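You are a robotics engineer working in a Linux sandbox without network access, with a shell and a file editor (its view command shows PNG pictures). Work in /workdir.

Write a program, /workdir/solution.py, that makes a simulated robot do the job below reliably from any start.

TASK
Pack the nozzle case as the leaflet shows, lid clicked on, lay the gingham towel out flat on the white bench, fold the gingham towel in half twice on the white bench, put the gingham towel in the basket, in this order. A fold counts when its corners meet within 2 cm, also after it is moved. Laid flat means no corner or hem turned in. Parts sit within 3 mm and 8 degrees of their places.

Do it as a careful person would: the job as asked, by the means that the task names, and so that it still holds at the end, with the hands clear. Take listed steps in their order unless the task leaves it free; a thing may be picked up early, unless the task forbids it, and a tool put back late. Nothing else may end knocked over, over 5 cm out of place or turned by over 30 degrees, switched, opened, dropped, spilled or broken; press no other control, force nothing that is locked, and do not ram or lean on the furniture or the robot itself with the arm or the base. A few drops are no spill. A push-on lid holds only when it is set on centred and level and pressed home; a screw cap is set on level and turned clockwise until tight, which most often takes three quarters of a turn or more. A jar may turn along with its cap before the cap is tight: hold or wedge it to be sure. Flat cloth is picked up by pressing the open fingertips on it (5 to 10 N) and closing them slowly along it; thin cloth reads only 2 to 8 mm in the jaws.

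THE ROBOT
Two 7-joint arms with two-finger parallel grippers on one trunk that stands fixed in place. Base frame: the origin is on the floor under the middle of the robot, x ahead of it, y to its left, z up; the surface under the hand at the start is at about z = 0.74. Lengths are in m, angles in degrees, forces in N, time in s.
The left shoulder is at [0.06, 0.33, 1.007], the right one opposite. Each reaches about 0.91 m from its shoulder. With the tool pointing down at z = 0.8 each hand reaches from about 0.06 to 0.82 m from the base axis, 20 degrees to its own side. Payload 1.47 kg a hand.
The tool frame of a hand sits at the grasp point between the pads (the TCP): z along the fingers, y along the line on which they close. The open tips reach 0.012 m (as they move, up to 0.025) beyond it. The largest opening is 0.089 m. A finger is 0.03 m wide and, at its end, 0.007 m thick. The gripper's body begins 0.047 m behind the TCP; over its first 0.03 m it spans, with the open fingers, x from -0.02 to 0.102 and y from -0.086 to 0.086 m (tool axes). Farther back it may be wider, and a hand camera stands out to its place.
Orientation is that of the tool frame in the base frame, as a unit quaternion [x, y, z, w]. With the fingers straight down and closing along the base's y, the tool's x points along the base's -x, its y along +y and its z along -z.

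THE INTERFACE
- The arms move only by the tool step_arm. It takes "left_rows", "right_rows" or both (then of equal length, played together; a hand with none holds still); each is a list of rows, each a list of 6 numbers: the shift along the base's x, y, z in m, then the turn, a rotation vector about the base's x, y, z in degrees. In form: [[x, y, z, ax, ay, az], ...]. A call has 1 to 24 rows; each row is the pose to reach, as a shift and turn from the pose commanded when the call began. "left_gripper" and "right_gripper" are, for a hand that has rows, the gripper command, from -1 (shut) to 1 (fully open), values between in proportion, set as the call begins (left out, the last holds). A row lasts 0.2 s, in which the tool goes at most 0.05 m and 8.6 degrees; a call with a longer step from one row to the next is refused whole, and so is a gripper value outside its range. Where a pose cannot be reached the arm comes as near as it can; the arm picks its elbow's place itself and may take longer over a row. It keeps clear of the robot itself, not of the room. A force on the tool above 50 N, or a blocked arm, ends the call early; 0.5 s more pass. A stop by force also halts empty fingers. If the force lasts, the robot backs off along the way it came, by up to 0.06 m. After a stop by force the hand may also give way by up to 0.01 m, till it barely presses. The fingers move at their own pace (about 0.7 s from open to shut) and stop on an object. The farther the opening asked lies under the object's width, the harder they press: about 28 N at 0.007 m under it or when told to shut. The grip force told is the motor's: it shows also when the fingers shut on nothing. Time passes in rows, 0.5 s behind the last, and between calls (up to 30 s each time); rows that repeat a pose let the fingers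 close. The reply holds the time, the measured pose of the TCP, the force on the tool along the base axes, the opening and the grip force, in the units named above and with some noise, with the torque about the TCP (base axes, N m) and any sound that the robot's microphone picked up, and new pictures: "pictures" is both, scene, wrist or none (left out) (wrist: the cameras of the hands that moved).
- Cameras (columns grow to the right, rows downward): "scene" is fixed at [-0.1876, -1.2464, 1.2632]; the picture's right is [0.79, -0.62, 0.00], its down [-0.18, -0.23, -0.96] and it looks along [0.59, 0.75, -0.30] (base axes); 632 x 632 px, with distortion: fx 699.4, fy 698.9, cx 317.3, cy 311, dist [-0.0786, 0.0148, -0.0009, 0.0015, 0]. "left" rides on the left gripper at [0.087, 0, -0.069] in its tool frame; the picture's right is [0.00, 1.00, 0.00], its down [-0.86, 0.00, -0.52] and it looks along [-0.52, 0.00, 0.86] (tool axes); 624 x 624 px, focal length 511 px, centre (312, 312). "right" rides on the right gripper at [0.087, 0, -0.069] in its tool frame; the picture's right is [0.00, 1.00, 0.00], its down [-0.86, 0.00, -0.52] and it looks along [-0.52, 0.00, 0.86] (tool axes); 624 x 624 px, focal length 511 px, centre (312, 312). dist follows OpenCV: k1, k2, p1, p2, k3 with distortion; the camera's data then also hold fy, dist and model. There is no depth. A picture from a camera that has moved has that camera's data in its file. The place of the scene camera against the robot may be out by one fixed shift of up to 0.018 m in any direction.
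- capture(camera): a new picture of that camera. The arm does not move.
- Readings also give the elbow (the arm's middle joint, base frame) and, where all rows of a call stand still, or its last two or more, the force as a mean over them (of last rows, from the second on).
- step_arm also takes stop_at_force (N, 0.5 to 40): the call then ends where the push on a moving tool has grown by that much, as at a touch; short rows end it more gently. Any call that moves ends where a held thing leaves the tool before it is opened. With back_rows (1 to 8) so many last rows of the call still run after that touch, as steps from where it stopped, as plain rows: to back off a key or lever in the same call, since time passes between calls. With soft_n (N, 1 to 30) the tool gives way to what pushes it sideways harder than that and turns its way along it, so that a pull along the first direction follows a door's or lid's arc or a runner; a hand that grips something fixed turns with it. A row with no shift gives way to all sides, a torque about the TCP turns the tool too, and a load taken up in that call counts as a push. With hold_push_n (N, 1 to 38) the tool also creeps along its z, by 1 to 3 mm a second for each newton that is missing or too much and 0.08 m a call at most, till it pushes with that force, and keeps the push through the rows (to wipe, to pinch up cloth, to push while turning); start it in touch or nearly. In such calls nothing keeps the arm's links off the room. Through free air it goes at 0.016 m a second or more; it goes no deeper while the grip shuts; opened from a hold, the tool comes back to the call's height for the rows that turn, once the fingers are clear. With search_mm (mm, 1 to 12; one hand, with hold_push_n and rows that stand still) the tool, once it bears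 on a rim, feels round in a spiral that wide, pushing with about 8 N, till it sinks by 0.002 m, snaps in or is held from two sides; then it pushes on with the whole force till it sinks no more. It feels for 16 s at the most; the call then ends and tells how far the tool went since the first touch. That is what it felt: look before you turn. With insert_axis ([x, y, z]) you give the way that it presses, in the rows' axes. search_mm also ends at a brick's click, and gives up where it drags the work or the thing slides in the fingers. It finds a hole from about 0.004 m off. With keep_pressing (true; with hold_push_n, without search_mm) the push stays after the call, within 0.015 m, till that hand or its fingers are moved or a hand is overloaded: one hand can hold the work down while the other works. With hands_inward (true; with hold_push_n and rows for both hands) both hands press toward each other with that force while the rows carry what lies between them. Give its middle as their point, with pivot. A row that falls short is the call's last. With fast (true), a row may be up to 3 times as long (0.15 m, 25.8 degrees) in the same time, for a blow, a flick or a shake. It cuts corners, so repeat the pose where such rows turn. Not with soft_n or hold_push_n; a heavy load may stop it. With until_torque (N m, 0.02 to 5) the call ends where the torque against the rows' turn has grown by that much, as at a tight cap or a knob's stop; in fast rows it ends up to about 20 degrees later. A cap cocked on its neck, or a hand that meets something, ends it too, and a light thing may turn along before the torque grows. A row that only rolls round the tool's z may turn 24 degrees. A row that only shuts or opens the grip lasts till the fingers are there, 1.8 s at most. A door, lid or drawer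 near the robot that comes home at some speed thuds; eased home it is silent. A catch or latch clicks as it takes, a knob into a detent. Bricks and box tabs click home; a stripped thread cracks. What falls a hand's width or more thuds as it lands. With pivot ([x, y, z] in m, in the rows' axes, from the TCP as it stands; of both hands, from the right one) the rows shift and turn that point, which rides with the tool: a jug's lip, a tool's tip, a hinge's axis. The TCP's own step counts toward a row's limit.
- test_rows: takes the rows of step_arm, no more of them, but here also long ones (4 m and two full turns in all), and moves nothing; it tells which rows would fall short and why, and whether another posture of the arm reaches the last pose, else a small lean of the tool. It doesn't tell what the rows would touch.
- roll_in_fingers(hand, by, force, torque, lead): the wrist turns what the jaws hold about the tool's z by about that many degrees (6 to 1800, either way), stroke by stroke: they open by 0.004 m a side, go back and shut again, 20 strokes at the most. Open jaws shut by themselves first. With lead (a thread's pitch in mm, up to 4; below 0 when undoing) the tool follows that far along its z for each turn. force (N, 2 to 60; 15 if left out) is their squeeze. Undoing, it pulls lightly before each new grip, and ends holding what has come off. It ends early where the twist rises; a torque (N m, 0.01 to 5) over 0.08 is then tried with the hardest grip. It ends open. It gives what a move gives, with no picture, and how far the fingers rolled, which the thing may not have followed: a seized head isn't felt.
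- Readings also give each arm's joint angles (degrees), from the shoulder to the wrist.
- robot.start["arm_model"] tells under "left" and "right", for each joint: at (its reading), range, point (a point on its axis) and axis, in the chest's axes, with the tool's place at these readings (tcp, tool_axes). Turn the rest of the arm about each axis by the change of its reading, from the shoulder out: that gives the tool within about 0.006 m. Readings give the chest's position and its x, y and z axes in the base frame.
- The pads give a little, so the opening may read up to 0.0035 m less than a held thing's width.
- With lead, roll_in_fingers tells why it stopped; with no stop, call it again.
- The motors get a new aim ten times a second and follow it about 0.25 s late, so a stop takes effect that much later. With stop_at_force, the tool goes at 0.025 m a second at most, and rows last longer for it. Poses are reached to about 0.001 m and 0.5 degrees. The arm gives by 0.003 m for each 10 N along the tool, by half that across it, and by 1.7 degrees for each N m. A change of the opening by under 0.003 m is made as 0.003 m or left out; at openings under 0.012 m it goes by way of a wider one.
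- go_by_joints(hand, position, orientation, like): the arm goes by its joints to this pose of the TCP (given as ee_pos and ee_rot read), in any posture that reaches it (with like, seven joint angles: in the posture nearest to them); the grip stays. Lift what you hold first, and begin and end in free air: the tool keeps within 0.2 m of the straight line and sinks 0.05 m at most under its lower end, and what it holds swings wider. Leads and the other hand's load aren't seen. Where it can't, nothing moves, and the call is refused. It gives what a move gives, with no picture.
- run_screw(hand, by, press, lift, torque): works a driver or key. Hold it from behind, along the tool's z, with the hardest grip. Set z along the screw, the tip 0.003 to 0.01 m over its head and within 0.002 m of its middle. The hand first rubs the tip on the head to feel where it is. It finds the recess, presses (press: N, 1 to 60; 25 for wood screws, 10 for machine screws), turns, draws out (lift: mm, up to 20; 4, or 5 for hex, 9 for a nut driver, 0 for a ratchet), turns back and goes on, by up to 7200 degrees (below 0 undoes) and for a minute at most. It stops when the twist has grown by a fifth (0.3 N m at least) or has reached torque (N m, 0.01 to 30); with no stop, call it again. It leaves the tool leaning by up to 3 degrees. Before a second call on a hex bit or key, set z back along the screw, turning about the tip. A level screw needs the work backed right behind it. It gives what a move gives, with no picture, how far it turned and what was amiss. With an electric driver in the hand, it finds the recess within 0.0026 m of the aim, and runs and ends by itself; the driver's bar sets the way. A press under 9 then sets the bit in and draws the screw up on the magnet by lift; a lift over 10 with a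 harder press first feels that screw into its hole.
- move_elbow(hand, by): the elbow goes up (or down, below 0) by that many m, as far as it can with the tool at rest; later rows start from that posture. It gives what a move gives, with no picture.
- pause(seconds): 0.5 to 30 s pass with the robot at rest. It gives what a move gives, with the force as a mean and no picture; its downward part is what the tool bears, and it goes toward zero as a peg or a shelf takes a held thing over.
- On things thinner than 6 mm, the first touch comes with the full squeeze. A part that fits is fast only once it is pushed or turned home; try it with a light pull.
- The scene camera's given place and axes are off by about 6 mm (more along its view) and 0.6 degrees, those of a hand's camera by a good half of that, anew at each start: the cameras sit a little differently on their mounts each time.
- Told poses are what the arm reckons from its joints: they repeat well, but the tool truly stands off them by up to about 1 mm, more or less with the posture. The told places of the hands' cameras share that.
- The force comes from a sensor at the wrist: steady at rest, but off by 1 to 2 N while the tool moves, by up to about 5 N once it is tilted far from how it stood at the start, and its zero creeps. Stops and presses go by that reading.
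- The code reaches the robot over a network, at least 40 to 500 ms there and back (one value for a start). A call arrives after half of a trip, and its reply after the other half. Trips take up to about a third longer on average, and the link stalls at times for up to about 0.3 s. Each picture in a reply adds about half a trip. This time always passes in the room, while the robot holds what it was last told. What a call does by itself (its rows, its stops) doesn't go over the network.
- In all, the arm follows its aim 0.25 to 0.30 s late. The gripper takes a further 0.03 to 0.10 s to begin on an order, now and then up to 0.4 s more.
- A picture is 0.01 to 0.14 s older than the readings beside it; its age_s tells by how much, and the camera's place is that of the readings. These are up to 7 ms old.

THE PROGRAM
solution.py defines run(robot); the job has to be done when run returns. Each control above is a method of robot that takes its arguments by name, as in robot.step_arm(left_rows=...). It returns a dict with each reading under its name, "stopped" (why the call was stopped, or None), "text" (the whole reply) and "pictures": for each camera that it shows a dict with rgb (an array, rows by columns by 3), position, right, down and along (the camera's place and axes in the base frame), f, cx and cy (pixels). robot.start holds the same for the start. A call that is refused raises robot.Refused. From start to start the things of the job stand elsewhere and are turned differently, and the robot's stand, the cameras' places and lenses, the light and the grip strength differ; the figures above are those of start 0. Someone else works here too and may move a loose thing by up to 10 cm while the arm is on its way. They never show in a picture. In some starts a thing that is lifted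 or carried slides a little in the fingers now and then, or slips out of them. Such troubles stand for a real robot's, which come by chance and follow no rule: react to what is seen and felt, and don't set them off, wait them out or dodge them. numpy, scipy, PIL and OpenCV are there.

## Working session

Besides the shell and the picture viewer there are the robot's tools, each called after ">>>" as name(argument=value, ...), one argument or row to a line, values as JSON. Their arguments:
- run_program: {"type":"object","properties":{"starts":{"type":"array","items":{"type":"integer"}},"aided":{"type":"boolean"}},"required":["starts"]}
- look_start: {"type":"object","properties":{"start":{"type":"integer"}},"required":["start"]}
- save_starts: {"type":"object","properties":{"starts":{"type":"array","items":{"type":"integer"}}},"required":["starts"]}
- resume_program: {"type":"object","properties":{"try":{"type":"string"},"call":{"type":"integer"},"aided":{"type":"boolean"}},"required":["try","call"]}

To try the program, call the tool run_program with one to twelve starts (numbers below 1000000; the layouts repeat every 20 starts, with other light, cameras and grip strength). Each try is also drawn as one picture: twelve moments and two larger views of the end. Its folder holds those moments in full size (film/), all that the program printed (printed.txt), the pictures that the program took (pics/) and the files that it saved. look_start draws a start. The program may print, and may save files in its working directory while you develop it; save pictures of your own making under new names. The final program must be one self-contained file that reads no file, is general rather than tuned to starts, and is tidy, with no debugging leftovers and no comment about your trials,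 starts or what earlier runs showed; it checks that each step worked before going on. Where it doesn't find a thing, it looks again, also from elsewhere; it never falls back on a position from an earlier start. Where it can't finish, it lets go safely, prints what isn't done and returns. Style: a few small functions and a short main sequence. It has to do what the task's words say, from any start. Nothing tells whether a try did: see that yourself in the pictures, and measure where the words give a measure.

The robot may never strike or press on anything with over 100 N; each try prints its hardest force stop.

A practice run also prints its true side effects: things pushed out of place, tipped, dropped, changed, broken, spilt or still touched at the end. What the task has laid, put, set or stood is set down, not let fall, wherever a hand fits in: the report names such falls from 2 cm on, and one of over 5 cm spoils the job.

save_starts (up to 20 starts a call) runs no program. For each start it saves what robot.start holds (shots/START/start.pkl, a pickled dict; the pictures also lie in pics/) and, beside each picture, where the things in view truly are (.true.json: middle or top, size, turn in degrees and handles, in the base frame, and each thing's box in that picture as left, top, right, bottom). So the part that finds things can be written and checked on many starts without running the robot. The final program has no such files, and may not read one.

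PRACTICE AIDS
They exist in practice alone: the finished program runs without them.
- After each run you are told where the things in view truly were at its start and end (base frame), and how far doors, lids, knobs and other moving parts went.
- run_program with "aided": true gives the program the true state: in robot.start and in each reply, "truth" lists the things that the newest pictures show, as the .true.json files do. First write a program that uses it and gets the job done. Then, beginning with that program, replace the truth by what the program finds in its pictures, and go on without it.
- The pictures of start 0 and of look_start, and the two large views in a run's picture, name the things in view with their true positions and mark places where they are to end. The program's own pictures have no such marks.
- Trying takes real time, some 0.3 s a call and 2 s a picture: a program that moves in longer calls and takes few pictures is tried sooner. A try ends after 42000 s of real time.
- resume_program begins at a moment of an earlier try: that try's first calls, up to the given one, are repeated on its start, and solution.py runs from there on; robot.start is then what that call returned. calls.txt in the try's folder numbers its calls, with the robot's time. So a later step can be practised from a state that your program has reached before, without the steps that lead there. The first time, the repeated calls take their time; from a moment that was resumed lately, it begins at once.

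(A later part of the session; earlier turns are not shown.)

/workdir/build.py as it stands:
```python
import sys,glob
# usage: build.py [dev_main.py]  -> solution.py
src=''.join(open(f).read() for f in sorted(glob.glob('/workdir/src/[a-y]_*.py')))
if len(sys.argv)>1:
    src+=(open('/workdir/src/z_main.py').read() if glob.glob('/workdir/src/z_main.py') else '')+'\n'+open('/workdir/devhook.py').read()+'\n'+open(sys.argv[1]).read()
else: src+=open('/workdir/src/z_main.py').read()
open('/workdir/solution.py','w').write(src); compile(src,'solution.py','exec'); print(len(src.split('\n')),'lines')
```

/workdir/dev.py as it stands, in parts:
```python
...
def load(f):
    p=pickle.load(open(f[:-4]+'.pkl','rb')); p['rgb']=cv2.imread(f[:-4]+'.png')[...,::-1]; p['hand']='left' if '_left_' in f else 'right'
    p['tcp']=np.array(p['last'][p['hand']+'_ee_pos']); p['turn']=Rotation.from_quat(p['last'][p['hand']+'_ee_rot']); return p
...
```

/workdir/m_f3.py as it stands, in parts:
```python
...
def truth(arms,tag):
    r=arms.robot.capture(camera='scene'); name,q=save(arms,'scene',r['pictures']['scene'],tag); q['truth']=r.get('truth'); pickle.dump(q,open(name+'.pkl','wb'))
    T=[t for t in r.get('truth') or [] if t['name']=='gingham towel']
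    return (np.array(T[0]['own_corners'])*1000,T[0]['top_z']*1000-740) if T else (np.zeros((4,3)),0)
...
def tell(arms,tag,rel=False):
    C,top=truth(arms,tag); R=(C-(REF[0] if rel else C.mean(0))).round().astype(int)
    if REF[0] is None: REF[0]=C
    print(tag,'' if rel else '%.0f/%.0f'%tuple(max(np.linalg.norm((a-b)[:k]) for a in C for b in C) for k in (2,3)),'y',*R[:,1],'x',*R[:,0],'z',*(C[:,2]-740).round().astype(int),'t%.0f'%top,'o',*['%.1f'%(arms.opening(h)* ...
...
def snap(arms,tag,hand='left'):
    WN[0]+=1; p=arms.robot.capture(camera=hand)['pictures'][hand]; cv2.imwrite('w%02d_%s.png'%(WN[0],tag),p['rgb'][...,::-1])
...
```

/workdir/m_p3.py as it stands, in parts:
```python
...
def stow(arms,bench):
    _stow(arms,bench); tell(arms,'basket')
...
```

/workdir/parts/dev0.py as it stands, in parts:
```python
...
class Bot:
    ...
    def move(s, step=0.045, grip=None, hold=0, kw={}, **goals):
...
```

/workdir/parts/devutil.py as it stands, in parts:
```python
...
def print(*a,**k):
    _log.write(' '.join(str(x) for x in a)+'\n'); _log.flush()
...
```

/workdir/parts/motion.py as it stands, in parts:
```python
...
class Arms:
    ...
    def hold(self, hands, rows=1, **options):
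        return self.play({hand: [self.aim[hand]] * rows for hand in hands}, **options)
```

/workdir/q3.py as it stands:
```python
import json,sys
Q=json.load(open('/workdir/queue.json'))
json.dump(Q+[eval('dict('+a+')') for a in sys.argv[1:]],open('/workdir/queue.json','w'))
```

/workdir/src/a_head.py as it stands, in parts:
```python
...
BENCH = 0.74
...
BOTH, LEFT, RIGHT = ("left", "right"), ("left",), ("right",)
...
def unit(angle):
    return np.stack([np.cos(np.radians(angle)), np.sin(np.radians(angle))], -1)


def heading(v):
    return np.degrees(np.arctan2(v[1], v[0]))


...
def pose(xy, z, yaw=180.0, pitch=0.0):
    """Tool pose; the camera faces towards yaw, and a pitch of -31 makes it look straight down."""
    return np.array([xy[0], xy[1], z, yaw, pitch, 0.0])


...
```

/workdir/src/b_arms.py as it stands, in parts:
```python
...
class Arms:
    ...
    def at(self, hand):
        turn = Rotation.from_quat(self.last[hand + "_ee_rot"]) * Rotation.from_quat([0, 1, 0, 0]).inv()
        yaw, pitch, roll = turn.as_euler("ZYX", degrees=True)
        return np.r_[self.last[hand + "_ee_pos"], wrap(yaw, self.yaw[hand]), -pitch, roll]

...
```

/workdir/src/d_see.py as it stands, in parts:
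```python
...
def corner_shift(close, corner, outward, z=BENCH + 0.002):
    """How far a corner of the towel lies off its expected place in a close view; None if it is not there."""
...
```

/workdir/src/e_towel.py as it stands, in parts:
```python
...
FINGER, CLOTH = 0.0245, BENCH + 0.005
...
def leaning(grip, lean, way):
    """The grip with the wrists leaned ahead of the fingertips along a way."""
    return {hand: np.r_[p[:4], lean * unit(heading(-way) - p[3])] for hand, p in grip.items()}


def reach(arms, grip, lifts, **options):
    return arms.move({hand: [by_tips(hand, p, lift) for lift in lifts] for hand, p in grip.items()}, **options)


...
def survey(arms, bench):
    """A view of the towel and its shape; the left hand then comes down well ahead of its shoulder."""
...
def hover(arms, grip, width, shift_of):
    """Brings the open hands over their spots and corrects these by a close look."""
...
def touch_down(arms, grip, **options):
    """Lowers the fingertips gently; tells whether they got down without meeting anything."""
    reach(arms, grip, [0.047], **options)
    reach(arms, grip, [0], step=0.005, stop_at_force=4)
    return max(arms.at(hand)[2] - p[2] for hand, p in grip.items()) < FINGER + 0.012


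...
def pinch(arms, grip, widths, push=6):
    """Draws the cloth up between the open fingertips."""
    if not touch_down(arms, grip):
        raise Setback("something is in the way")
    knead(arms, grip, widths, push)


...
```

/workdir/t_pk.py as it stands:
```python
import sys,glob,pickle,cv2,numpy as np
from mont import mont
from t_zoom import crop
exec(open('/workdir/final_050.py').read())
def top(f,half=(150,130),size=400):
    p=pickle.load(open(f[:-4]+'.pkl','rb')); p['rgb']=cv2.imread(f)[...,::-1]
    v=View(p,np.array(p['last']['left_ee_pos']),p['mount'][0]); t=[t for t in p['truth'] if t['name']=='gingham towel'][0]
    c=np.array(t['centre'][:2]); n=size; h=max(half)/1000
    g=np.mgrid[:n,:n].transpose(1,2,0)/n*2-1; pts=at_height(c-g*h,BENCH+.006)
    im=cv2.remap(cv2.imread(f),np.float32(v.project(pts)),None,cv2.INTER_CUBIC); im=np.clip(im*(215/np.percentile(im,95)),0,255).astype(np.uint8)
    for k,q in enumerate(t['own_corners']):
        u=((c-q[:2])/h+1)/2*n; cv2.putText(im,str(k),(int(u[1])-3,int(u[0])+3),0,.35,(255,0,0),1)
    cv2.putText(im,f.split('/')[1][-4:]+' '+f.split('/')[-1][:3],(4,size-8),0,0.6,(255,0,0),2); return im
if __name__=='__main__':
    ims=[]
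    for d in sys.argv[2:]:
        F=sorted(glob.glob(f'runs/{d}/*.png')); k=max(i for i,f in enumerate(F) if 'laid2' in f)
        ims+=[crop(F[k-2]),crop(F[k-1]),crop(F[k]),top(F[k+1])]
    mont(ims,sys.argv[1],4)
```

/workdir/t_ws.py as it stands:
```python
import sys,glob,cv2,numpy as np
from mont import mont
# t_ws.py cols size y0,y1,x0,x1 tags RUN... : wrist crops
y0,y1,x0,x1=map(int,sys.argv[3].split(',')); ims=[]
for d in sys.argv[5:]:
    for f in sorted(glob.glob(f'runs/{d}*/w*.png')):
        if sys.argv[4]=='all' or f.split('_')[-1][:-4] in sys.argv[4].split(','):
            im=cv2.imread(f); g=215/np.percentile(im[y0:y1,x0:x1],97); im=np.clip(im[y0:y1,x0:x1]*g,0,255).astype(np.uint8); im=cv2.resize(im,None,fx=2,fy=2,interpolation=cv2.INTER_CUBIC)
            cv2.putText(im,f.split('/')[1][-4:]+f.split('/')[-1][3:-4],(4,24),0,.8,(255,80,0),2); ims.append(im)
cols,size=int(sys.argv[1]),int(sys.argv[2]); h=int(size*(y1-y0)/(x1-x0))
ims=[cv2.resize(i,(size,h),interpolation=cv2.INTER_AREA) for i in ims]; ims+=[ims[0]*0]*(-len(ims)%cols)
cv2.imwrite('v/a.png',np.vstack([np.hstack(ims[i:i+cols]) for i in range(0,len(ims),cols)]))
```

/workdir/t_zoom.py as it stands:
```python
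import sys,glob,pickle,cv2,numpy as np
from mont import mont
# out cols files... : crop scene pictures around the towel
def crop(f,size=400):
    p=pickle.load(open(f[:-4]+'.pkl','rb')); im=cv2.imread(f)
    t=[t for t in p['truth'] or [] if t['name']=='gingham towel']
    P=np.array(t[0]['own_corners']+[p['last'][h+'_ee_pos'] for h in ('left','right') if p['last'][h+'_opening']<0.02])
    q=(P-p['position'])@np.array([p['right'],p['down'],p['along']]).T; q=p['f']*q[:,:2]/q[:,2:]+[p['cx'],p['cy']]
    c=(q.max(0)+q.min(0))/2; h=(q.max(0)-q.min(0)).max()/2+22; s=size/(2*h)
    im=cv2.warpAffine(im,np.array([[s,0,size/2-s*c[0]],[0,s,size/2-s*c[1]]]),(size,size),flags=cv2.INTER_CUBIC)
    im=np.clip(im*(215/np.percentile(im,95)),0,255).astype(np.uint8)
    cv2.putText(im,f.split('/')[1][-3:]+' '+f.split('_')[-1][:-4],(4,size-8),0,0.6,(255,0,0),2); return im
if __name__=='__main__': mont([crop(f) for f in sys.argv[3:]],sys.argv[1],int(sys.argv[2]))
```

```bash
cd /workdir
cat > f3var.py <<'E'
def experiment(arms,bench,v):
    view,shape=survey(arms,bench); tell(arms,'once')
    N,NR,CR,C=shape.corners; turn=heading(C-N); ex,ey=unit(turn),unit(turn+90)
    X,Y='right','left'; th,ph=np.radians(v.get('th',35)),v.get('ph',20); L=v.get('L',.222); e=v.get('e',.028)
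    near={X:pose(N+.012*ex-.012*ey,CLOTH,360+turn)}
    arms.move({Y:pose(C+[0,.08],.95),X:pose(N+[0,-.15],.92,360+turn)},width=.04)
    hover(arms,near,.04,lambda h,w: corner_shift(w,N,turn+135,BENCH+.008))
    pinch(arms,near,(.028,.016,0)); tell(arms,'near')
    d=unit(turn+ph)
    near[X]=pose(C-L*np.cos(th)*d,BENCH+L*np.sin(th)-.005,360+turn+ph)
    near=leaning(near,v.get('xl',20),unit(turn-110))
    reach(arms,near,[0],step=.03); tell(arms,'raised')
    far={Y:pose(C-e*d,CLOTH,180+turn+ph)}
    reach(arms,far,[.07],width=.06); snap(arms,'over',Y)
    T,_=truth(arms,'x'); C2=T[:2,:2].mean(0)/1000; print('corner moved',np.round((C2-C)*1000)); far[Y][:2]+=C2-C
    touch_down(arms,far); snap(arms,'down',Y); far[Y][2]=arms.at(Y)[2]-FINGER
    for w in (.04,.02,0):
        reach(arms,far,[0],width=w,rest=w==0); snap(arms,'%.0f'%(w*1000),Y)
    tell(arms,'shut')
    gap=L-e-.003
    def grip(c,up,lean,t=turn):
        g={Y:pose(c,BENCH+up,180+t,v.get('yp',0)),X:pose(c-gap*unit(t),BENCH+up,360+t)}
        return {h:p+np.r_[0,0,0,0,lean*unit(t+90-p[3])] for h,p in g.items()}
    reach(arms,grip(C-e*ex-.02*ey,v.get('up',.13),0),[0],step=.025); tell(arms,'up'); snap(arms,'up',Y)
    T,_=truth(arms,'x'); CR=T[2:,:2].mean(0)/1000
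    lean=v.get('lean',30); end=CR-e*ex+v.get('in_',.012)*ey
    reach(arms,grip(end+.11*ey,.10,0),[0],step=.025); tell(arms,'top')
    reach(arms,grip(end+.04*ey,.045,lean),[0],step=.025); snap(arms,'come',Y)
    T,_=truth(arms,'x'); sh=T[2:,:2].mean(0)/1000-CR; print('target moved',np.round(sh*1000)); end+=sh
    reach(arms,grip(end,.012,lean),[0],step=.015); tell(arms,'placed'); snap(arms,'placed',Y); snap(arms,'placedX',X)
    arms.hold(BOTH,rows=2,width=.02); snap(arms,'open',Y); snap(arms,'openX',X); tell(arms,'open')
    reach(arms,grip(end-.04*ey,.014,lean),[0],step=.012); snap(arms,'swept',Y); snap(arms,'sweptX',X)
    reach(arms,grip(end-.04*ey,.11,0),[0]); tell(arms,'laid')
    arms.move({X:pose((.45,-.2),.92,360),Y:pose((.55,.2),.95)})
    if v.get('stow'): stow(arms,bench); tell(arms,'basket')
    else: survey(arms,bench)
E
echo '[]' > queue.json; python3 build.py m_f3.py && python3 q3.py "bench=(.35,.0115,.255)"; cat t_wb.sh; python3 - <<'E'
import pickle
L=pickle.load(open('/workdir/layouts.pkl','rb'))
print(type(L), (L[0] if not isinstance(L,dict) else list(L.items())[0]))
E
```

```text
1155 lines
# t_wb.sh RUN tags : wrist strip + scene crops
python3 t_ws.py 5 240 ${3:-200,500,112,512} ${4:-all} $1 && cp v/a.png v/b.png && python3 - $1 $2 <<'P'
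import sys,glob,cv2,numpy as np
from t_zoom import crop
from t_pk import top
d=glob.glob(f'runs/{sys.argv[1]}*')[0]
ims=[crop(f) for f in sorted(glob.glob(d+'/0*_scene_*.png')) if f.split('_')[-1][:-4] in sys.argv[2].split(',')]
try: ims.append(top(sorted(glob.glob(d+'/0*_left_*.png'))[-1]))
except Exception as e: print(e)
ims=[cv2.resize(i,(240,240),interpolation=cv2.INTER_AREA) for i in ims]; ims+=[ims[0]*0]*(-len(ims)%5)
cv2.imwrite('v/a.png',np.vstack([cv2.imread('v/b.png')]+[np.hstack(ims[i:i+5]) for i in range(0,len(ims),5)]))
P
<class 'dict'> (0, {'front': 0.25599999999999995, 'tray': np.float64(-0.20990479322983518), 'basket': np.float64(0.3455489564486813), 'by': 0.045, 'B': {'name': 'basket', 'top': [0.435, 0.471, 0.745], 'size': [0.225, 0.3], 'yaw': -93.0}, 'all': {'nozzle case': {'name': 'nozzle case', 'centre': [0.501, -0.333, 0.76], 'size': [0.158, 0.057, 0.033], 'yaw': -76.0, 'tilt': 0, 'foot_top_z': [0.744, 0.777], 'box': [261, 376, 349, 419]}, 'large piping nozzle': {'name': 'large piping nozzle', 'centre': [0.403, -0.291, 0.764], 'size': [0.025, 0.025, 0.04], 'yaw': -76.0, 'tilt': 0, 'foot_top_z': [0.744, 0.784], 'box': [238, 388, 251, 412]}, 'small piping nozzle': {'name': 'small piping nozzle', 'centre': [0.34, -0.306, 0.759], 'size': [0.019, 0.019, 0.031], 'yaw': -76.0, 'tilt': 0, 'foot_top_z': [0.744, 0.775], 'box': [213, 405, 224, 424]}, 'nozzle case lid': {'name': 'nozzle case lid', 'centre': [0.584, -0.312, 0.769], 'size': [0.157, 0.056, 0.051], 'yaw': -76.0, 'tilt': 0, 'foot_top_z': [0.744, 0.795], 'box': [290, 350, 374, 402]}, 'gingham towel': {'name': 'gingham towel', 'centre': [0.454, 0.023, 0.762], 'corners': [[0.534, -0.091, 0.749], [0.455, 0.199, 0.76], [0.417, 0.193, 0.761], [0.374, -0.082, 0.741]], 'top_z': 0.811, 'own_corners': [[0.441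, 0.047, 0.741], [0.523, -0.1, 0.745], [0.374, -0.082, 0.741], [0.417, 0.193, 0.761]], 'lies_open': 0.21, 'box': [134, 320, 245, 380]}, 'white bench': {'name': 'white bench', 'top': [0.596, 0.045, 0.74], 'size': [1.18, 0.68], 'yaw': -90.0}, 'draining tray': {'name': 'draining tray', 'centre': [0.462, -0.342, 0.744], 'size': [0.19, 0.33, 0.008], 'yaw': -76.0, 'tilt': 0, 'foot_top_z': [0.74, 0.748], 'box': [186, 369, 383, 463]}, 'nozzle leaflet': {'name': 'nozzle leaflet', 'centre': [0.783, 0.086, 0.873], 'size': [0.42, 0.193, 0.265], 'yaw': -85.0, 'tilt': 0, 'foot_top_z': [0.74, 1.005], 'box': [209, 203, 380, 349]}, 'basket': {'name': 'basket', 'top': [0.435, 0.471, 0.745], 'size': [0.225, 0.3], 'yaw': -93.0}, 'purple t-shirt': {'name': 'purple t-shirt', 'centre': [0.773, 0.471, 0.776], 'corners': [[0.893, 0.513, 0.752], [0.823, 0.568, 0.746], [0.672, 0.404, 0.748], [0.72, 0.371, 0.748]], 'top_z': 0.855, 'own_corners': [[0.776, 0.392, 0.745], [0.77, 0.464, 0.745], [0.874, 0.515, 0.745], [0.695, 0.419, 0.745]], 'lies_open': 0.21, 'neck': [0.801, 0.554, 0.749]}, 'washing tub': {'name': 'washing tub', 'centre': [0.783, 0.467, 0.782], 'size': [0.27, 0.26, 0.085], 'yaw': -2.0, 'tilt': 0, 'foot_top_z': [0.74, 0.825]}}})
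```

>>> resume_program(
  try="060_start1312",
  call=319,
  aided=true,
)

```text
start 1312: the program ran to its end; ended at 590 s after 60 calls; force stops 0; side effects: none; picture: runs/076_start1312/film.png
truly, at the start (base frame, m): nozzle case middle [0.605, -0.347, 0.76], turned -91.0 degrees; large piping nozzle middle [0.521, -0.281, 0.764], turned -91.0 degrees; large piping nozzle middle [0.455, -0.323, 0.764], turned -91.0 degrees; large piping nozzle middle [0.52, -0.367, 0.764], turned -91.0 degrees; large piping nozzle middle [0.454, -0.409, 0.764], turned -91.0 degrees; small piping nozzle middle [0.456, -0.28, 0.759], turned -91.0 degrees; small piping nozzle middle [0.52, -0.324, 0.759], turned -91.0 degrees; small piping nozzle middle [0.455, -0.366, 0.759], turned -91.0 degrees; small piping nozzle middle [0.519, -0.41, 0.759], turned -91.0 degrees; nozzle case lid middle [0.69, -0.348, 0.769], turned -91.0 degrees; gingham towel middle [0.554, -0.027, 0.762], its own corners [[0.541, -0.003, 0.741], [0.623, -0.15, 0.745], [0.474, -0.132, 0.741], [0.517, 0.143, 0.761]], 21% lying open; white bench top [0.696, -0.005, 0.74], turned -90.0 degrees; basket top [0.534, 0.402, 0.745], turned -83.0 degrees; draining tray middle [0.565, -0.346, 0.744], turned -91.0 degrees
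truly, at the end (base frame, m): nozzle case middle [0.612, -0.346, 0.76], turned -92.0 degrees; large piping nozzle middle [0.625, -0.291, 0.776], turned -92.0 degrees; large piping nozzle middle [0.623, -0.366, 0.776], turned -89.0 degrees; large piping nozzle middle [0.624, -0.327, 0.776], turned -90.0 degrees; large piping nozzle middle [0.622, -0.401, 0.776], turned -89.0 degrees; small piping nozzle middle [0.597, -0.364, 0.771], turned -89.0 degrees; small piping nozzle middle [0.598, -0.327, 0.771], turned -89.0 degrees; small piping nozzle middle [0.596, -0.4, 0.771], turned -100.0 degrees; small piping nozzle middle [0.6, -0.29, 0.771], turned -91.0 degrees; nozzle case lid middle [0.612, -0.346, 0.776], turned -92.0 degrees; gingham towel middle [0.513, -0.026, 0.745], its own corners [[0.619, -0.108, 0.75], [0.622, -0.097, 0.748], [0.618, -0.102, 0.741], [0.624, -0.1, 0.746]], 27% lying open; white bench top [0.696, -0.005, 0.74], turned -90.0 degrees; basket top [0.534, 0.402, 0.745], turned -83.0 degrees; draining tray middle [0.562, -0.346, 0.744], turned -91.0 degrees; basket middle [0.534, 0.402, 0.762], turned -83.0 degrees; nozzle leaflet middle [0.863, -0.004, 0.873], turned -85.0 degrees
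{'bench': [0.35, 0.0115, 0.255]}
once 315/315 y 156 158 -157 -157 x 4 3 -5 -3 z 2 1 1 7 t12 o 88.8 88.8
near 318/318 y 157 159 -158 -157 x 11 10 -11 -9 z 2 1 1 7 t16 o 39.7 7.3
raised 317/317 y 156 159 -158 -158 x 9 5 -8 -6 z 9 1 1 7 t133 o 39.7 6.7
corner moved [-12.  10.]
shut 297/298 y 147 147 -150 -144 x 7 1 -6 -1 z 16 9 1 6 t133 o 2.7 6.7
up 224/263 y 110 111 -113 -108 x 8 4 -8 -4 z 140 132 1 6 t163 o 2.7 6.7
top 124/165 y 60 61 -63 -58 x 2 -1 -3 1 z 111 102 1 6 t132 o 2.7 6.7
target moved [0. 0.]
placed 20/30 y 6 10 -10 -6 x 1 -1 -1 1 z 26 19 1 16 t39 o 2.7 6.5
open 13/27 y 2 7 -6 -2 x 0 0 -2 2 z 27 18 1 14 t35 o 19.7 19.7
laid 11/12 y -6 5 0 2 x -2 1 -3 3 z 10 8 1 6 t22 o 20.0 19.7
```

```bash
cd /workdir && sh t_wb.sh 076 raised,shut,up,top,placed,open,laid
```

```text
(no output)
```

View /workdir/v/a.png

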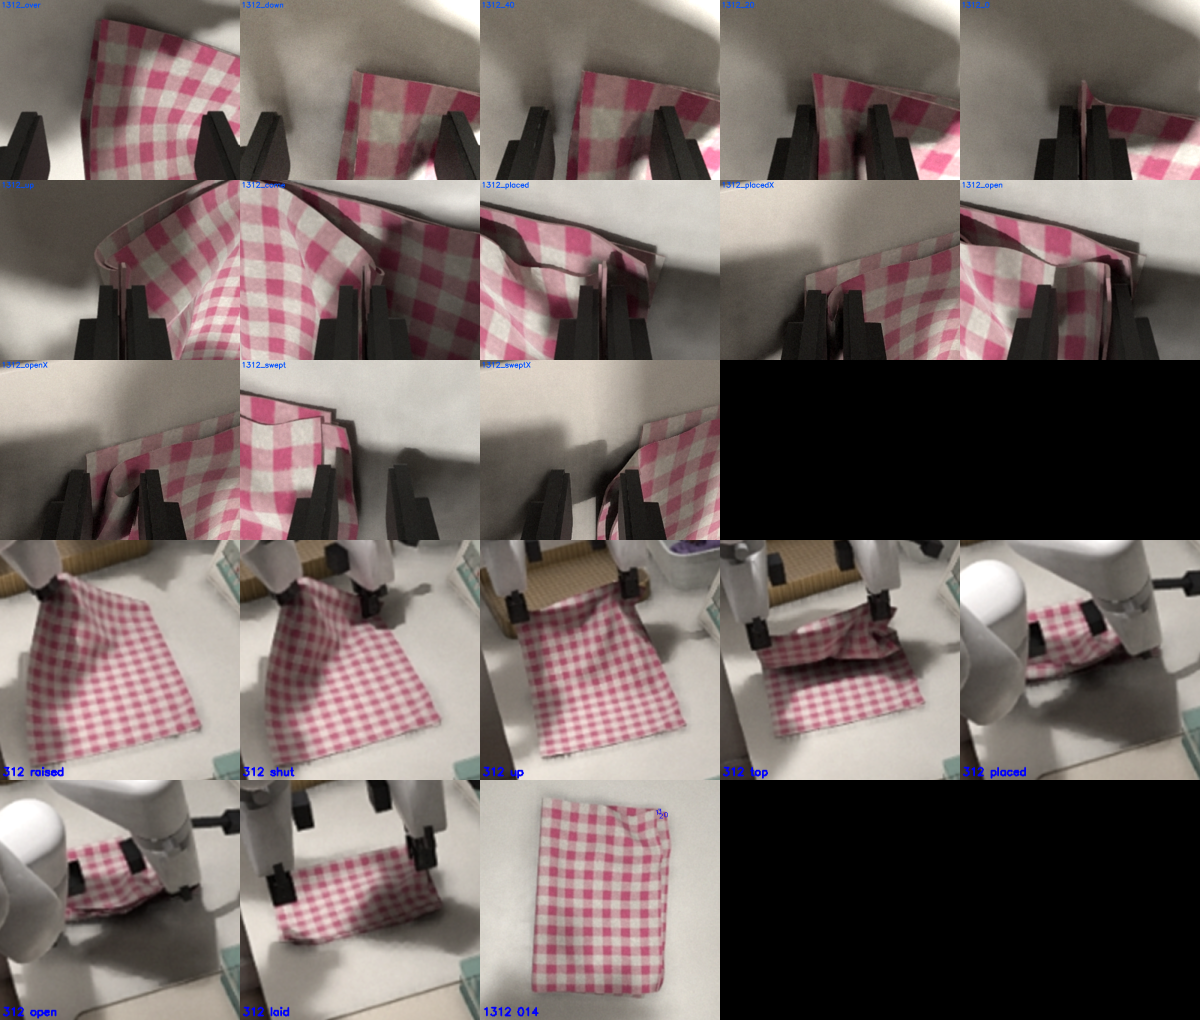

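```bash
cd /workdir
cp f3var.py f3var_flip.py; python3 - <<'E'
import pickle
L=pickle.load(open('/workdir/layouts.pkl','rb'))
for k,l in sorted(L.items(),key=lambda kv:kv[1]['front']):
    print(k,'front %.3f mid %.3f half %.3f'%(l['front'],(l['tray']+l['basket'])/2,(l['basket']-l['tray'])/2),l['B']['top'],l['B']['yaw'])
E
cat t_fake.py; cat m_p3.py; cat m_cl.py; cat sumt.py; cat devhook.py
```

```text
13 front 0.206 mid -0.014 half 0.265 [0.399, 0.371, 0.745] -89.0
18 front 0.206 mid 0.133 half 0.275 [0.413, 0.528, 0.745] -89.0
0 front 0.256 mid 0.068 half 0.278 [0.435, 0.471, 0.745] -93.0
3 front 0.256 mid 0.000 half 0.285 [0.452, 0.423, 0.745] -82.0
4 front 0.256 mid -0.053 half 0.278 [0.484, 0.351, 0.745] -87.0
6 front 0.256 mid 0.174 half 0.273 [0.476, 0.564, 0.745] -90.0
# offline: kinematic stand-in for the robot, to catch plain errors and refused rows
import sys,os,pickle,numpy as np
os.makedirs('/tmp/fk_start0',exist_ok=True); os.chdir('/tmp/fk_start0')
exec(open("/workdir/solution.py").read().replace(">400: raise",">4000: raise")); LIMIT=9999
LAY=pickle.load(open('/workdir/layouts.pkl','rb'))
class Fake:
    Refused=type("Refused",(Exception,),{})
    def go_by_joints(s,**k): return s.last
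    def __init__(s):
        s.start=dict(pickle.load(open('/workdir/shots/0/start.pkl','rb'))); s.start['pictures']={}; s.last=dict(s.start); s.notes=[]
    def step_arm(s,**k):
        l=dict(s.last); l['stopped']=None; l['text']=''
        for h in BOTH:
            if h+'_rows' in k:
                R=np.array(k[h+'_rows']); d=np.diff(np.vstack([np.zeros(6),R]),axis=0)
                assert np.linalg.norm(d[:,:3],axis=1).max()<=0.05 and np.linalg.norm(d[:,3:],axis=1).max()<=8.6,(h,np.abs(d).max(0))
                l[h+'_ee_pos']=(np.array(l[h+'_ee_pos'])+R[-1,:3]).tolist(); r=Rotation.from_rotvec(R[-1,3:],degrees=True)*Rotation.from_quat(l[h+'_ee_rot']); l[h+'_ee_rot']=r.as_quat().tolist()
                if h+'_gripper' in k: l[h+'_opening']=max((k[h+'_gripper']+1)*WIDE/2,0.005)
                if k.get('hold_push_n') in (6,8,10) and k.get(h+'_gripper')==-1: s.notes.append(h[0]+'%.0f/%.0f/%.0f'%tuple(A.at(h)[3:]))
        l['time_s']+=0.2*len(R)+0.7; s.last=l; return l
    def move_elbow(s,**k): return s.last
    def capture(s,**k): return None
wrist=scene=lambda *a:None; corner_shift=weave_shift=edge_shift=lambda *a:np.zeros(2); Arms.view=lambda s,h:None; Arms.look=lambda s,h:None
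def rect(x,y,dx,dy):
    c=np.array([[x,y+dy/2],[x,y-dy/2],[x+dx,y-dy/2],[x+dx,y+dy/2]])
    return Shape(np.vstack([np.linspace(c[k-1],c[k],50) for k in range(4)]),c,np.array([dy,dx,dy,dx]),np.zeros(4),dx*dy/TOWEL.prod())
for n in (0,2,6,13,14):
    DONE=[0]; r=Fake(); A=Arms(r); l=LAY[n]; b=Bench(l['front']-0.005,(l['tray']+l['basket'])/2,abs(l['tray']-l['basket'])/2); f,m,h=b; A.elbow_limit=m+h+.171
    s=rect(f+.03,m-.01,.312,.473); towel_shape=lambda v:s
    survey(A,b); spread(A,b,rect(f+.15,m,.1,.28),NEAR,True); survey(A,b); centre(A,b,rect(f+.08,m,.3,.47)); spread(A,b,rect(f+.04,m,.3,.47),NEAR,False); survey(A,b)
    iron(A,b,s,NEAR); survey(A,b); [knead_corner(A,s,i,.034,(.044,.059,WIDE)) for i in range(4)]; survey(A,b); k=1 if m>0.04 else -1; fold_once(A,b,None,s); y=np.clip(.03+.04*k,m-.06,m+.06); survey(A,b)
    _rel=release
    def release(a,g,w=0.028): r.notes.append('|'+' '.join('%.0f/%.0f'%tuple(A.at(h)[4:]) for h in g)); _rel(a,g,w)
    fold_again(A,b,None,rect(np.clip(.36,f+.06,f+.075)-.025,y,.237,.312)); survey(A,b)
    to_basket(A,take_crease(A,rect(f+.07,m-.05,.237,.156),20),np.r_[f+.18,m+.39,5]); put_down(A,b); release=_rel
    print(n,'%.2f %.2f %.3f'%b,k,*r.notes[4:],round(A.last['time_s']))
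exec(open('/workdir/m_cl.py').read())
V=dict(push=(20,32)[START//2%2],inset=.018)
def truth(arms,tag):
    r=arms.robot.capture(camera='scene'); name,q=save(arms,'scene',r['pictures']['scene'],tag); q['truth']=r.get('truth'); pickle.dump(q,open(name+'.pkl','wb'))
    T=[t for t in r.get('truth') or [] if t['name']=='gingham towel']
    return (np.array(T[0]['own_corners'])*1000,T[0]['top_z']*1000-740) if T else (np.zeros((4,3)),0)
REF=[None]
def tell(arms,tag,rel=False):
    C,top=truth(arms,tag); R=(C-(REF[0] if rel else C.mean(0))).round().astype(int)
    if tag=='pressed': REF[0]=C
    log('TELL',tag,'' if rel else '%.0f/%.0f'%tuple(max(np.linalg.norm((a-b)[:k]) for a in C for b in C) for k in (2,3)),'y',*R[:,1],'x',*R[:,0],'z',*(C[:,2]-740).round().astype(int),'o',*['%.1f'%(arms.opening(h)*1000) for h in BOTH],'off %.1f in %.0f'%(arms.at('left')[1]*1000-C[:,1].mean(),arms.at('left')[0]*1000-C[:,0].mean()) if tag=='pressed' else '')
WN=[0]
def snap(arms,tag,hand='left'):
    WN[0]+=1; arms.hold([hand],pictures='wrist') if 0 else None
    p=arms.robot.capture(camera=hand)['pictures'][hand]; q=dict(p); cv2.imwrite('w%02d_%s.png'%(WN[0],tag),q.pop('rgb')[...,::-1]); q['tcp']=arms.at(hand); q['mount']=arms.mount[hand]; pickle.dump(q,open('w%02d_%s.pk'%(WN[0],tag),'wb'))
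def fold_again(arms,bench,view,shape):
    STAGE[0]=''; log('TELL VAR',V,'t',arms.last['time_s']); TAG[0]='fold2'
    length=TOWEL[1]/2-0.02; push=V['push']
    grip,turn=over_middle(arms,view,shape,{"left":180,"right":180},(V['inset'],0.011))
    touch_down(arms,grip); arms.hold(grip,rows=3,hold_push_n=6); arms.hold(grip,rows=4,hold_push_n=push); tell(arms,'pressed'); snap(arms,'open')
    for w in (.035,.026,.017): arms.hold(grip,hold_push_n=push,width=w)
    tell(arms,'drawn',True); snap(arms,'drawn')
    arms.hold(BOTH,rows=6,hold_push_n=2); arms.hold(BOTH,rows=2,width=0); tell(arms,'shut',True)
    reach(arms,grip,[.02],step=.02); snap(arms,'up')
    if arms.opening('left')<.003: log('TELL lost'); raise Timeout()
    grip=carry(arms,grip,[(*middle_of(grip),BENCH+length+0.035,-turn)],step=0.035,rest=2); tell(arms,'hang'); snap(arms,'hang')
    end=np.array([bench.front+0.19,bench.middle-bench.half+length+0.08])
    grip=lay(arms,leaning(grip,45,ASIDE),length,end,ASIDE,drag=0.04,height=0.012,run_up=0.025)
    release(arms,grip,0.02); reach(arms,beside(grip),[0.12]); tell(arms,'laid')
_stow=stow
def stow(arms,bench):
    _stow(arms,bench); tell(arms,'basket')
LIMIT=450
exec(open('/workdir/m_log.py').read())
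V={}
class Timeout(BaseException): pass
_play2=Arms.play
def play2(self,*a,**k):
    if self.last['time_s']>LIMIT: raise Timeout()
    return _play2(self,*a,**k)
Arms.play=play2
_run=run
LIMIT=560
def pack_nozzles(arms): return None
def close_lid(arms,case): arms.move({'right':pose((0.45,-0.33),0.9,150)})
def run(robot):
    try: _run(robot)
    except Timeout: log('TIMEOUT'); print('timeout')
import sys,glob
for d in sorted(glob.glob(f'runs/{sys.argv[1]}_*')):
    L=[l.strip() for l in open(d+'/log.txt')]
    print(d[-4:],*[l[5:]+'\n    ' for l in L if l.startswith('TELL') and (len(sys.argv)<3 or l.split()[1] in sys.argv[2:])],*[l[:60] for l in L if l.startswith(('MISS','SETBACK','TIMEOUT'))][:4])
import pickle, os, time, builtins
np.set_printoptions(precision=4, suppress=True, linewidth=200)
START=int(os.getcwd().split('start')[-1].split('_')[0]) if 'start' in os.getcwd() else -1
T0=time.time(); _log=open('log.txt','a'); _n=[0]; TRUTH={}
def log(*a):
    _log.write(' '.join(str(x) for x in a)+'\n'); _log.flush()
def short(x):
    if isinstance(x,(Arms,View)): return ''
    if hasattr(x,'_fields') and hasattr(x,'name'): return x.name
    if isinstance(x,(tuple,list)): return '('+' '.join(short(y) for y in x)+')'
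    if isinstance(x,dict): return '{'+' '.join(k[0]+':'+short(y) for k,y in x.items())+'}'
    if isinstance(x,np.ndarray) and x.size>16: return 'arr'
    if isinstance(x,float): return '%.4f'%x
    if callable(x): return ''
    return str(x).replace('\n','')
def trace(*names):
    for name in names:
        def wrapf(f,name=name):
            def g(*a,**k):
                try: r=f(*a,**k)
                except Exception as e: log('  !',name,short(a),'RAISED',repr(e)[:200]); raise
                log('  >',name,short(a)[:150],'=',short(r)[:300]); return r
            return g
        globals()[name]=wrapf(globals()[name])
_look=Arms.look
def save(self,cam,p,tag):
    _n[0]+=1; name=f'{_n[0]:03d}_{cam}_{tag}'; q=dict(p); rgb=q.pop('rgb'); cv2.imwrite(name+'.png',rgb[...,::-1])
    q['last']={k:x for k,x in self.last.items() if k not in('pictures','truth','text','arm_model')}; q['mount']=self.mount.get(cam); return name,q
def look(self,hand):
    import sys
    v=_look(self,hand); fr=sys._getframe(1)
    name,q=save(self,hand,self.last['pictures'][hand],fr.f_code.co_name.replace('<','').replace('>','')); q['truth']=self.last.get('truth'); pickle.dump(q,open(name+'.pkl','wb'))
    log('LOOK',name,'t=',self.last['time_s'],'real=%.0f'%(time.time()-T0),'mountq %.2f'%self.mount[hand][1]); logtruth(q['truth'])
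    return v
Arms.look=look
def scene(self,tag):
    r=self.robot.capture(camera='scene'); name,q=save(self,'scene',r['pictures']['scene'],tag); q['truth']=r.get('truth'); pickle.dump(q,open(name+'.pkl','wb')); log('SCENE',name); logtruth(q['truth'])
def logtruth(T):
    for t in T or []:
        if t['name']=='gingham towel':
            s=str(t['own_corners'])+' top %s open %s'%(t['top_z'],t['lies_open'])
            if TRUTH.get('towel')!=s: TRUTH['towel']=s; log('     TRUE towel',s)
        elif 'nozzle' in t['name'] and 'leaflet' not in t['name']:
            key=(t['name'],)+tuple(np.round(np.array(t['centre'])/0.004).astype(int))
            if key not in TRUTH: TRUTH[key]=1; log('     TRUE',t['name'],t['centre'],t['yaw'],'tilt',t['tilt'],t['foot_top_z'])
_play=Arms.play
def play(self,rows,width=None,**o):
    try: return _play(self,rows,width,**o)
    finally:
        l=self.last
        if 'pictures' not in o: log('   ',l['time_s'],*[f"{h[0]}{np.round(self.at(h),4).tolist()[:3]}y{self.at(h)[3]:.0f} F{l[h+'_contact_force']} o{l[h+'_opening']*1000:.1f} e{np.round(l[h+'_elbow'],2).tolist()}" for h in rows],'' if width is None else 'w%.3f'%width,o or '',('STOP '+l['stopped'][:110]) if l['stopped'] else '',*[x for x in l['text'].split('\n') if x.startswith('heard') or 'leant' in x])
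Arms.play=playTraceback (most recent call last):
  File "<stdin>", line 4, in <module>
KeyError: 'top'
```

```bash
cd /workdir && python3 - <<'E'
import pickle
L=pickle.load(open('/workdir/layouts.pkl','rb'))
for k,l in sorted(L.items(),key=lambda kv:kv[1]['front']):
    print(k,'f %.3f m %.3f h %.3f'%(l['front'],(l['tray']+l['basket'])/2,(l['basket']-l['tray'])/2),l['B'].get('yaw'),end=' | ')
E
echo; cat m_log.py; grep -v LOOK runs/076_start1312/log.txt | cut -c1-230 | sed -n '8,70p' | grep -v 'hold_push' | grep -v TRUE | grep -v SCENE | head -30
```

```text
13 f 0.206 m -0.014 h 0.265 -89.0 | 18 f 0.206 m 0.133 h 0.275 -89.0 | 0 f 0.256 m 0.068 h 0.278 -93.0 | 3 f 0.256 m 0.000 h 0.285 -82.0 | 4 f 0.256 m -0.053 h 0.278 -87.0 | 6 f 0.256 m 0.174 h 0.273 -90.0 | 7 f 0.256 m 0.118 h 0.250 -98.0 | 8 f 0.256 m 0.086 h 0.271 -92.0 | 11 f 0.256 m 0.064 h 0.249 -99.0 | 15 f 0.256 m 0.093 h 0.278 -87.0 | 19 f 0.256 m 0.099 h 0.284 -91.0 | 1 f 0.306 m 0.050 h 0.290 -90.0 | 2 f 0.306 m 0.000 h 0.252 -79.0 | 5 f 0.306 m -0.010 h 0.275 -79.0 | 9 f 0.306 m 0.002 h 0.270 -90.0 | 10 f 0.306 m 0.071 h 0.246 -85.0 | 17 f 0.306 m 0.080 h 0.252 -88.0 | 12 f 0.356 m 0.009 h 0.257 -83.0 | 16 f 0.356 m -0.037 h 0.248 -99.0 | 14 f 0.406 m 0.095 h 0.280 -88.0 | 
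trace('free_bench','find_basket','weave_shift','corner_shift','edge_shift','touch_down')
TAG=['start']; STAGE=['']
_survey=survey
def survey(arms,bench):
    view,s=_survey(arms,bench)
    log('STATE',TAG[0],np.round(s.sides*1000).astype(int).tolist(),np.round(s.blunt*1000).astype(int).tolist(),'%.3f'%s.area); return view,s
def after(name,tag=None,state=None):
    f=globals()[name]
    def g(arms,*a,**k):
        if state: TAG[0]=state(*a)
        try: r=f(arms,*a,**k)
        except Setback as e: log('MISS',name,e); TAG[0]+='miss'; raise
        if name=='stretch': log('GAP %.0f'%((r['left'][1]-r['right'][1])*1000))
        if tag and STAGE[0]: scene(arms,tag+STAGE[0])
        return r
    globals()[name]=g
after('pinch','pinched'); after('lay','laid'); after('stretch'); after('take_crease','pinched')
after('spread',state=lambda b,s,side,flip:f'spread{"nf"[int(flip)]}{side}'); after('iron',state=lambda *a:'wiped'); after('knead_corner',state=lambda s,i,inset,*a:'flat' if inset<.03 else 'tease%d'%i)
after('fold_once',state=lambda *a:'fold1'); after('fold_again',state=lambda *a:'fold2'); after('centre')
_carry=carry
def carry(arms,grip,stops,**o):
    r=_carry(arms,grip,stops,**o)
    if STAGE[0] and (o.get('rest') or STAGE[0]=='3'): scene(arms,'hang'+STAGE[0])
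    return r

def stage(name,tag):
    f=globals()[name]
    def g(arms,*a,**k):
        STAGE[0]=tag; log('STEP',name,arms.last['time_s'])
        try: return f(arms,*a,**k)
        except Exception as e: log('SETBACK',name,repr(e)[:150]); raise
    globals()[name]=g
for n,t in (('pack_nozzles',''),('close_lid',''),('flatten',''),('fold_once','1'),('fold_again','2'),('stow','3'),('stand_down',''),('put_down','')): stage(n,t)
trace('find_box','pick_nozzle','held_foot','set_nozzle','empty_pegs','pick_lid','press_lid','align_lid')
_to_basket=to_basket
def to_basket(arms,*a):
    log('   w0.000 hold_push  o%.1f'%(arms.opening('left')*1000)); log('SCENE x_pinched3'); _to_basket(arms,*a)
_lies_in=lies_in
def lies_in(s,b):
    r=_lies_in(s,b)
    if r: log('STATE basket',np.round(s.sides*1000).astype(int).tolist())
    return r
    519.4 l[0.55, 0.1613, 0.9511]y180 F[0.5, 0.4, 0.1] o88.8 e[0.16, 0.3, 1.29]   
    526.8 l[0.638, 0.2298, 0.9492]y180 F[0.2, 0.2, 0.0] o39.7 e[0.22, 0.3, 1.26] r[0.402, 0.0054, 0.9205]y359 F[0.2, 0.3, 0.1] o40.0 e[0.11, -0.28, 1.3] w0.040  
    528.2 r[0.4141, 0.1423, 0.8486]y359 F[-0.6, 0.1, -0.3] o40.0 e[0.18, -0.18, 1.23] w0.040  
    530.8 r[0.4084, 0.1423, 0.8173]y359 F[-0.1, 0.2, 0.0] o40.0 e[0.18, -0.17, 1.23]   
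    533.5 r[0.4073, 0.1422, 0.7692]y359 F[-0.1, 0.2, 0.2] o40.0 e[0.19, -0.16, 1.21]  {'stop_at_force': 4} 
    545.5 r[0.461, 0.0822, 0.8802]y379 F[-0.2, -0.2, -0.8] o6.7 e[0.17, -0.25, 1.28]   
    547.7 l[0.6115, 0.1418, 0.8391]y199 F[0.6, 0.2, 0.1] o59.7 e[0.24, 0.27, 1.24] w0.060  
    549.6 l[0.5996, 0.1504, 0.8158]y199 F[0.6, 0.4, -0.3] o59.7 e[0.24, 0.27, 1.24]   
    552.3 l[0.5998, 0.1499, 0.7705]y199 F[0.6, 0.3, -0.2] o59.7 e[0.26, 0.27, 1.22]  {'stop_at_force': 4} 
    553.8 l[0.5987, 0.1503, 0.7704]y199 F[0.6, 0.3, 0.1] o39.7 e[0.26, 0.27, 1.22] w0.040  
    555.4 l[0.6004, 0.1507, 0.7702]y199 F[0.3, 0.0, 0.2] o19.7 e[0.26, 0.27, 1.22] w0.020  
    557.1 l[0.5993, 0.1507, 0.7708]y199 F[0.4, 0.1, 0.7] o2.7 e[0.26, 0.27, 1.22] w0.000  
    559.3 l[0.6086, 0.1304, 0.8939]y179 F[0.0, 0.2, -0.6] o2.7 e[0.23, 0.28, 1.25] r[0.4178, 0.1347, 0.8948]y359 F[0.6, 0.2, 0.1] o6.7 e[0.18, -0.2, 1.25]   
    561.5 l[0.5976, 0.03, 0.864]y179 F[-0.3, -0.3, -0.4] o2.7 e[0.25, 0.24, 1.22] r[0.4068, 0.035, 0.8638]y359 F[0.1, 0.3, -0.2] o6.7 e[0.15, -0.25, 1.28]   
    564.3 l[0.5945, -0.0467, 0.8087]y179 F[0.6, 0.7, 0.3] o2.7 e[0.26, 0.14, 1.12] r[0.4046, -0.047, 0.8066]y359 F[0.2, 0.5, 0.4] o6.5 e[0.22, -0.43, 1.24]   
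    566.6 l[0.5893, -0.089, 0.7739]y179 F[1.0, 0.9, 1.6] o2.7 e[0.26, 0.12, 1.09] r[0.4044, -0.0866, 0.773]y359 F[-0.4, 0.5, 0.1] o6.5 e[0.22, -0.45, 1.23]   
    568.4 l[0.5892, -0.089, 0.7738]y179 F[0.5, 0.4, 0.2] o19.7 e[0.26, 0.12, 1.09] r[0.4043, -0.0875, 0.7729]y359 F[-0.3, 0.6, -0.3] o19.7 e[0.22, -0.45, 1.23] w0.020  
    570.3 l[0.5885, -0.1252, 0.7769]y179 F[0.8, 0.5, -0.1] o20.0 e[0.25, 0.12, 1.09] r[0.4035, -0.1267, 0.7755]y359 F[0.0, 0.3, -0.4] o19.7 e[0.2, -0.48, 1.22]   
    573.1 l[0.5926, -0.1197, 0.8734]y179 F[0.3, 0.5, 0.1] o20.0 e[0.27, 0.17, 1.15] r[0.4033, -0.1156, 0.8746]y358 F[-0.4, 0.2, -0.3] o19.7 e[0.13, -0.39, 1.29]   
    576.1 r[0.4502, -0.2005, 0.9194]y360 F[0.1, 0.7, 0.1] o19.7 e[0.12, -0.44, 1.28] l[0.551, 0.1995, 0.9495]y180 F[0.5, 0.4, 0.0] o20.0 e[0.15, 0.31, 1.29]   
    583.4 l[0.4216, 0.0118, 1.1966]y180 F[0.8, 0.2, 0.1] o88.8 e[0.02, 0.32, 1.3] r[0.47, -0.4488, 0.9204]y180 F[-0.2, 0.4, -0.1] o88.8 e[0.07, -0.39, 1.3] w0.089  
    590.4 l[0.5502, 0.1612, 0.9504]y180 F[0.3, 0.4, 0.3] o88.8 e[0.16, 0.3, 1.29]   
```

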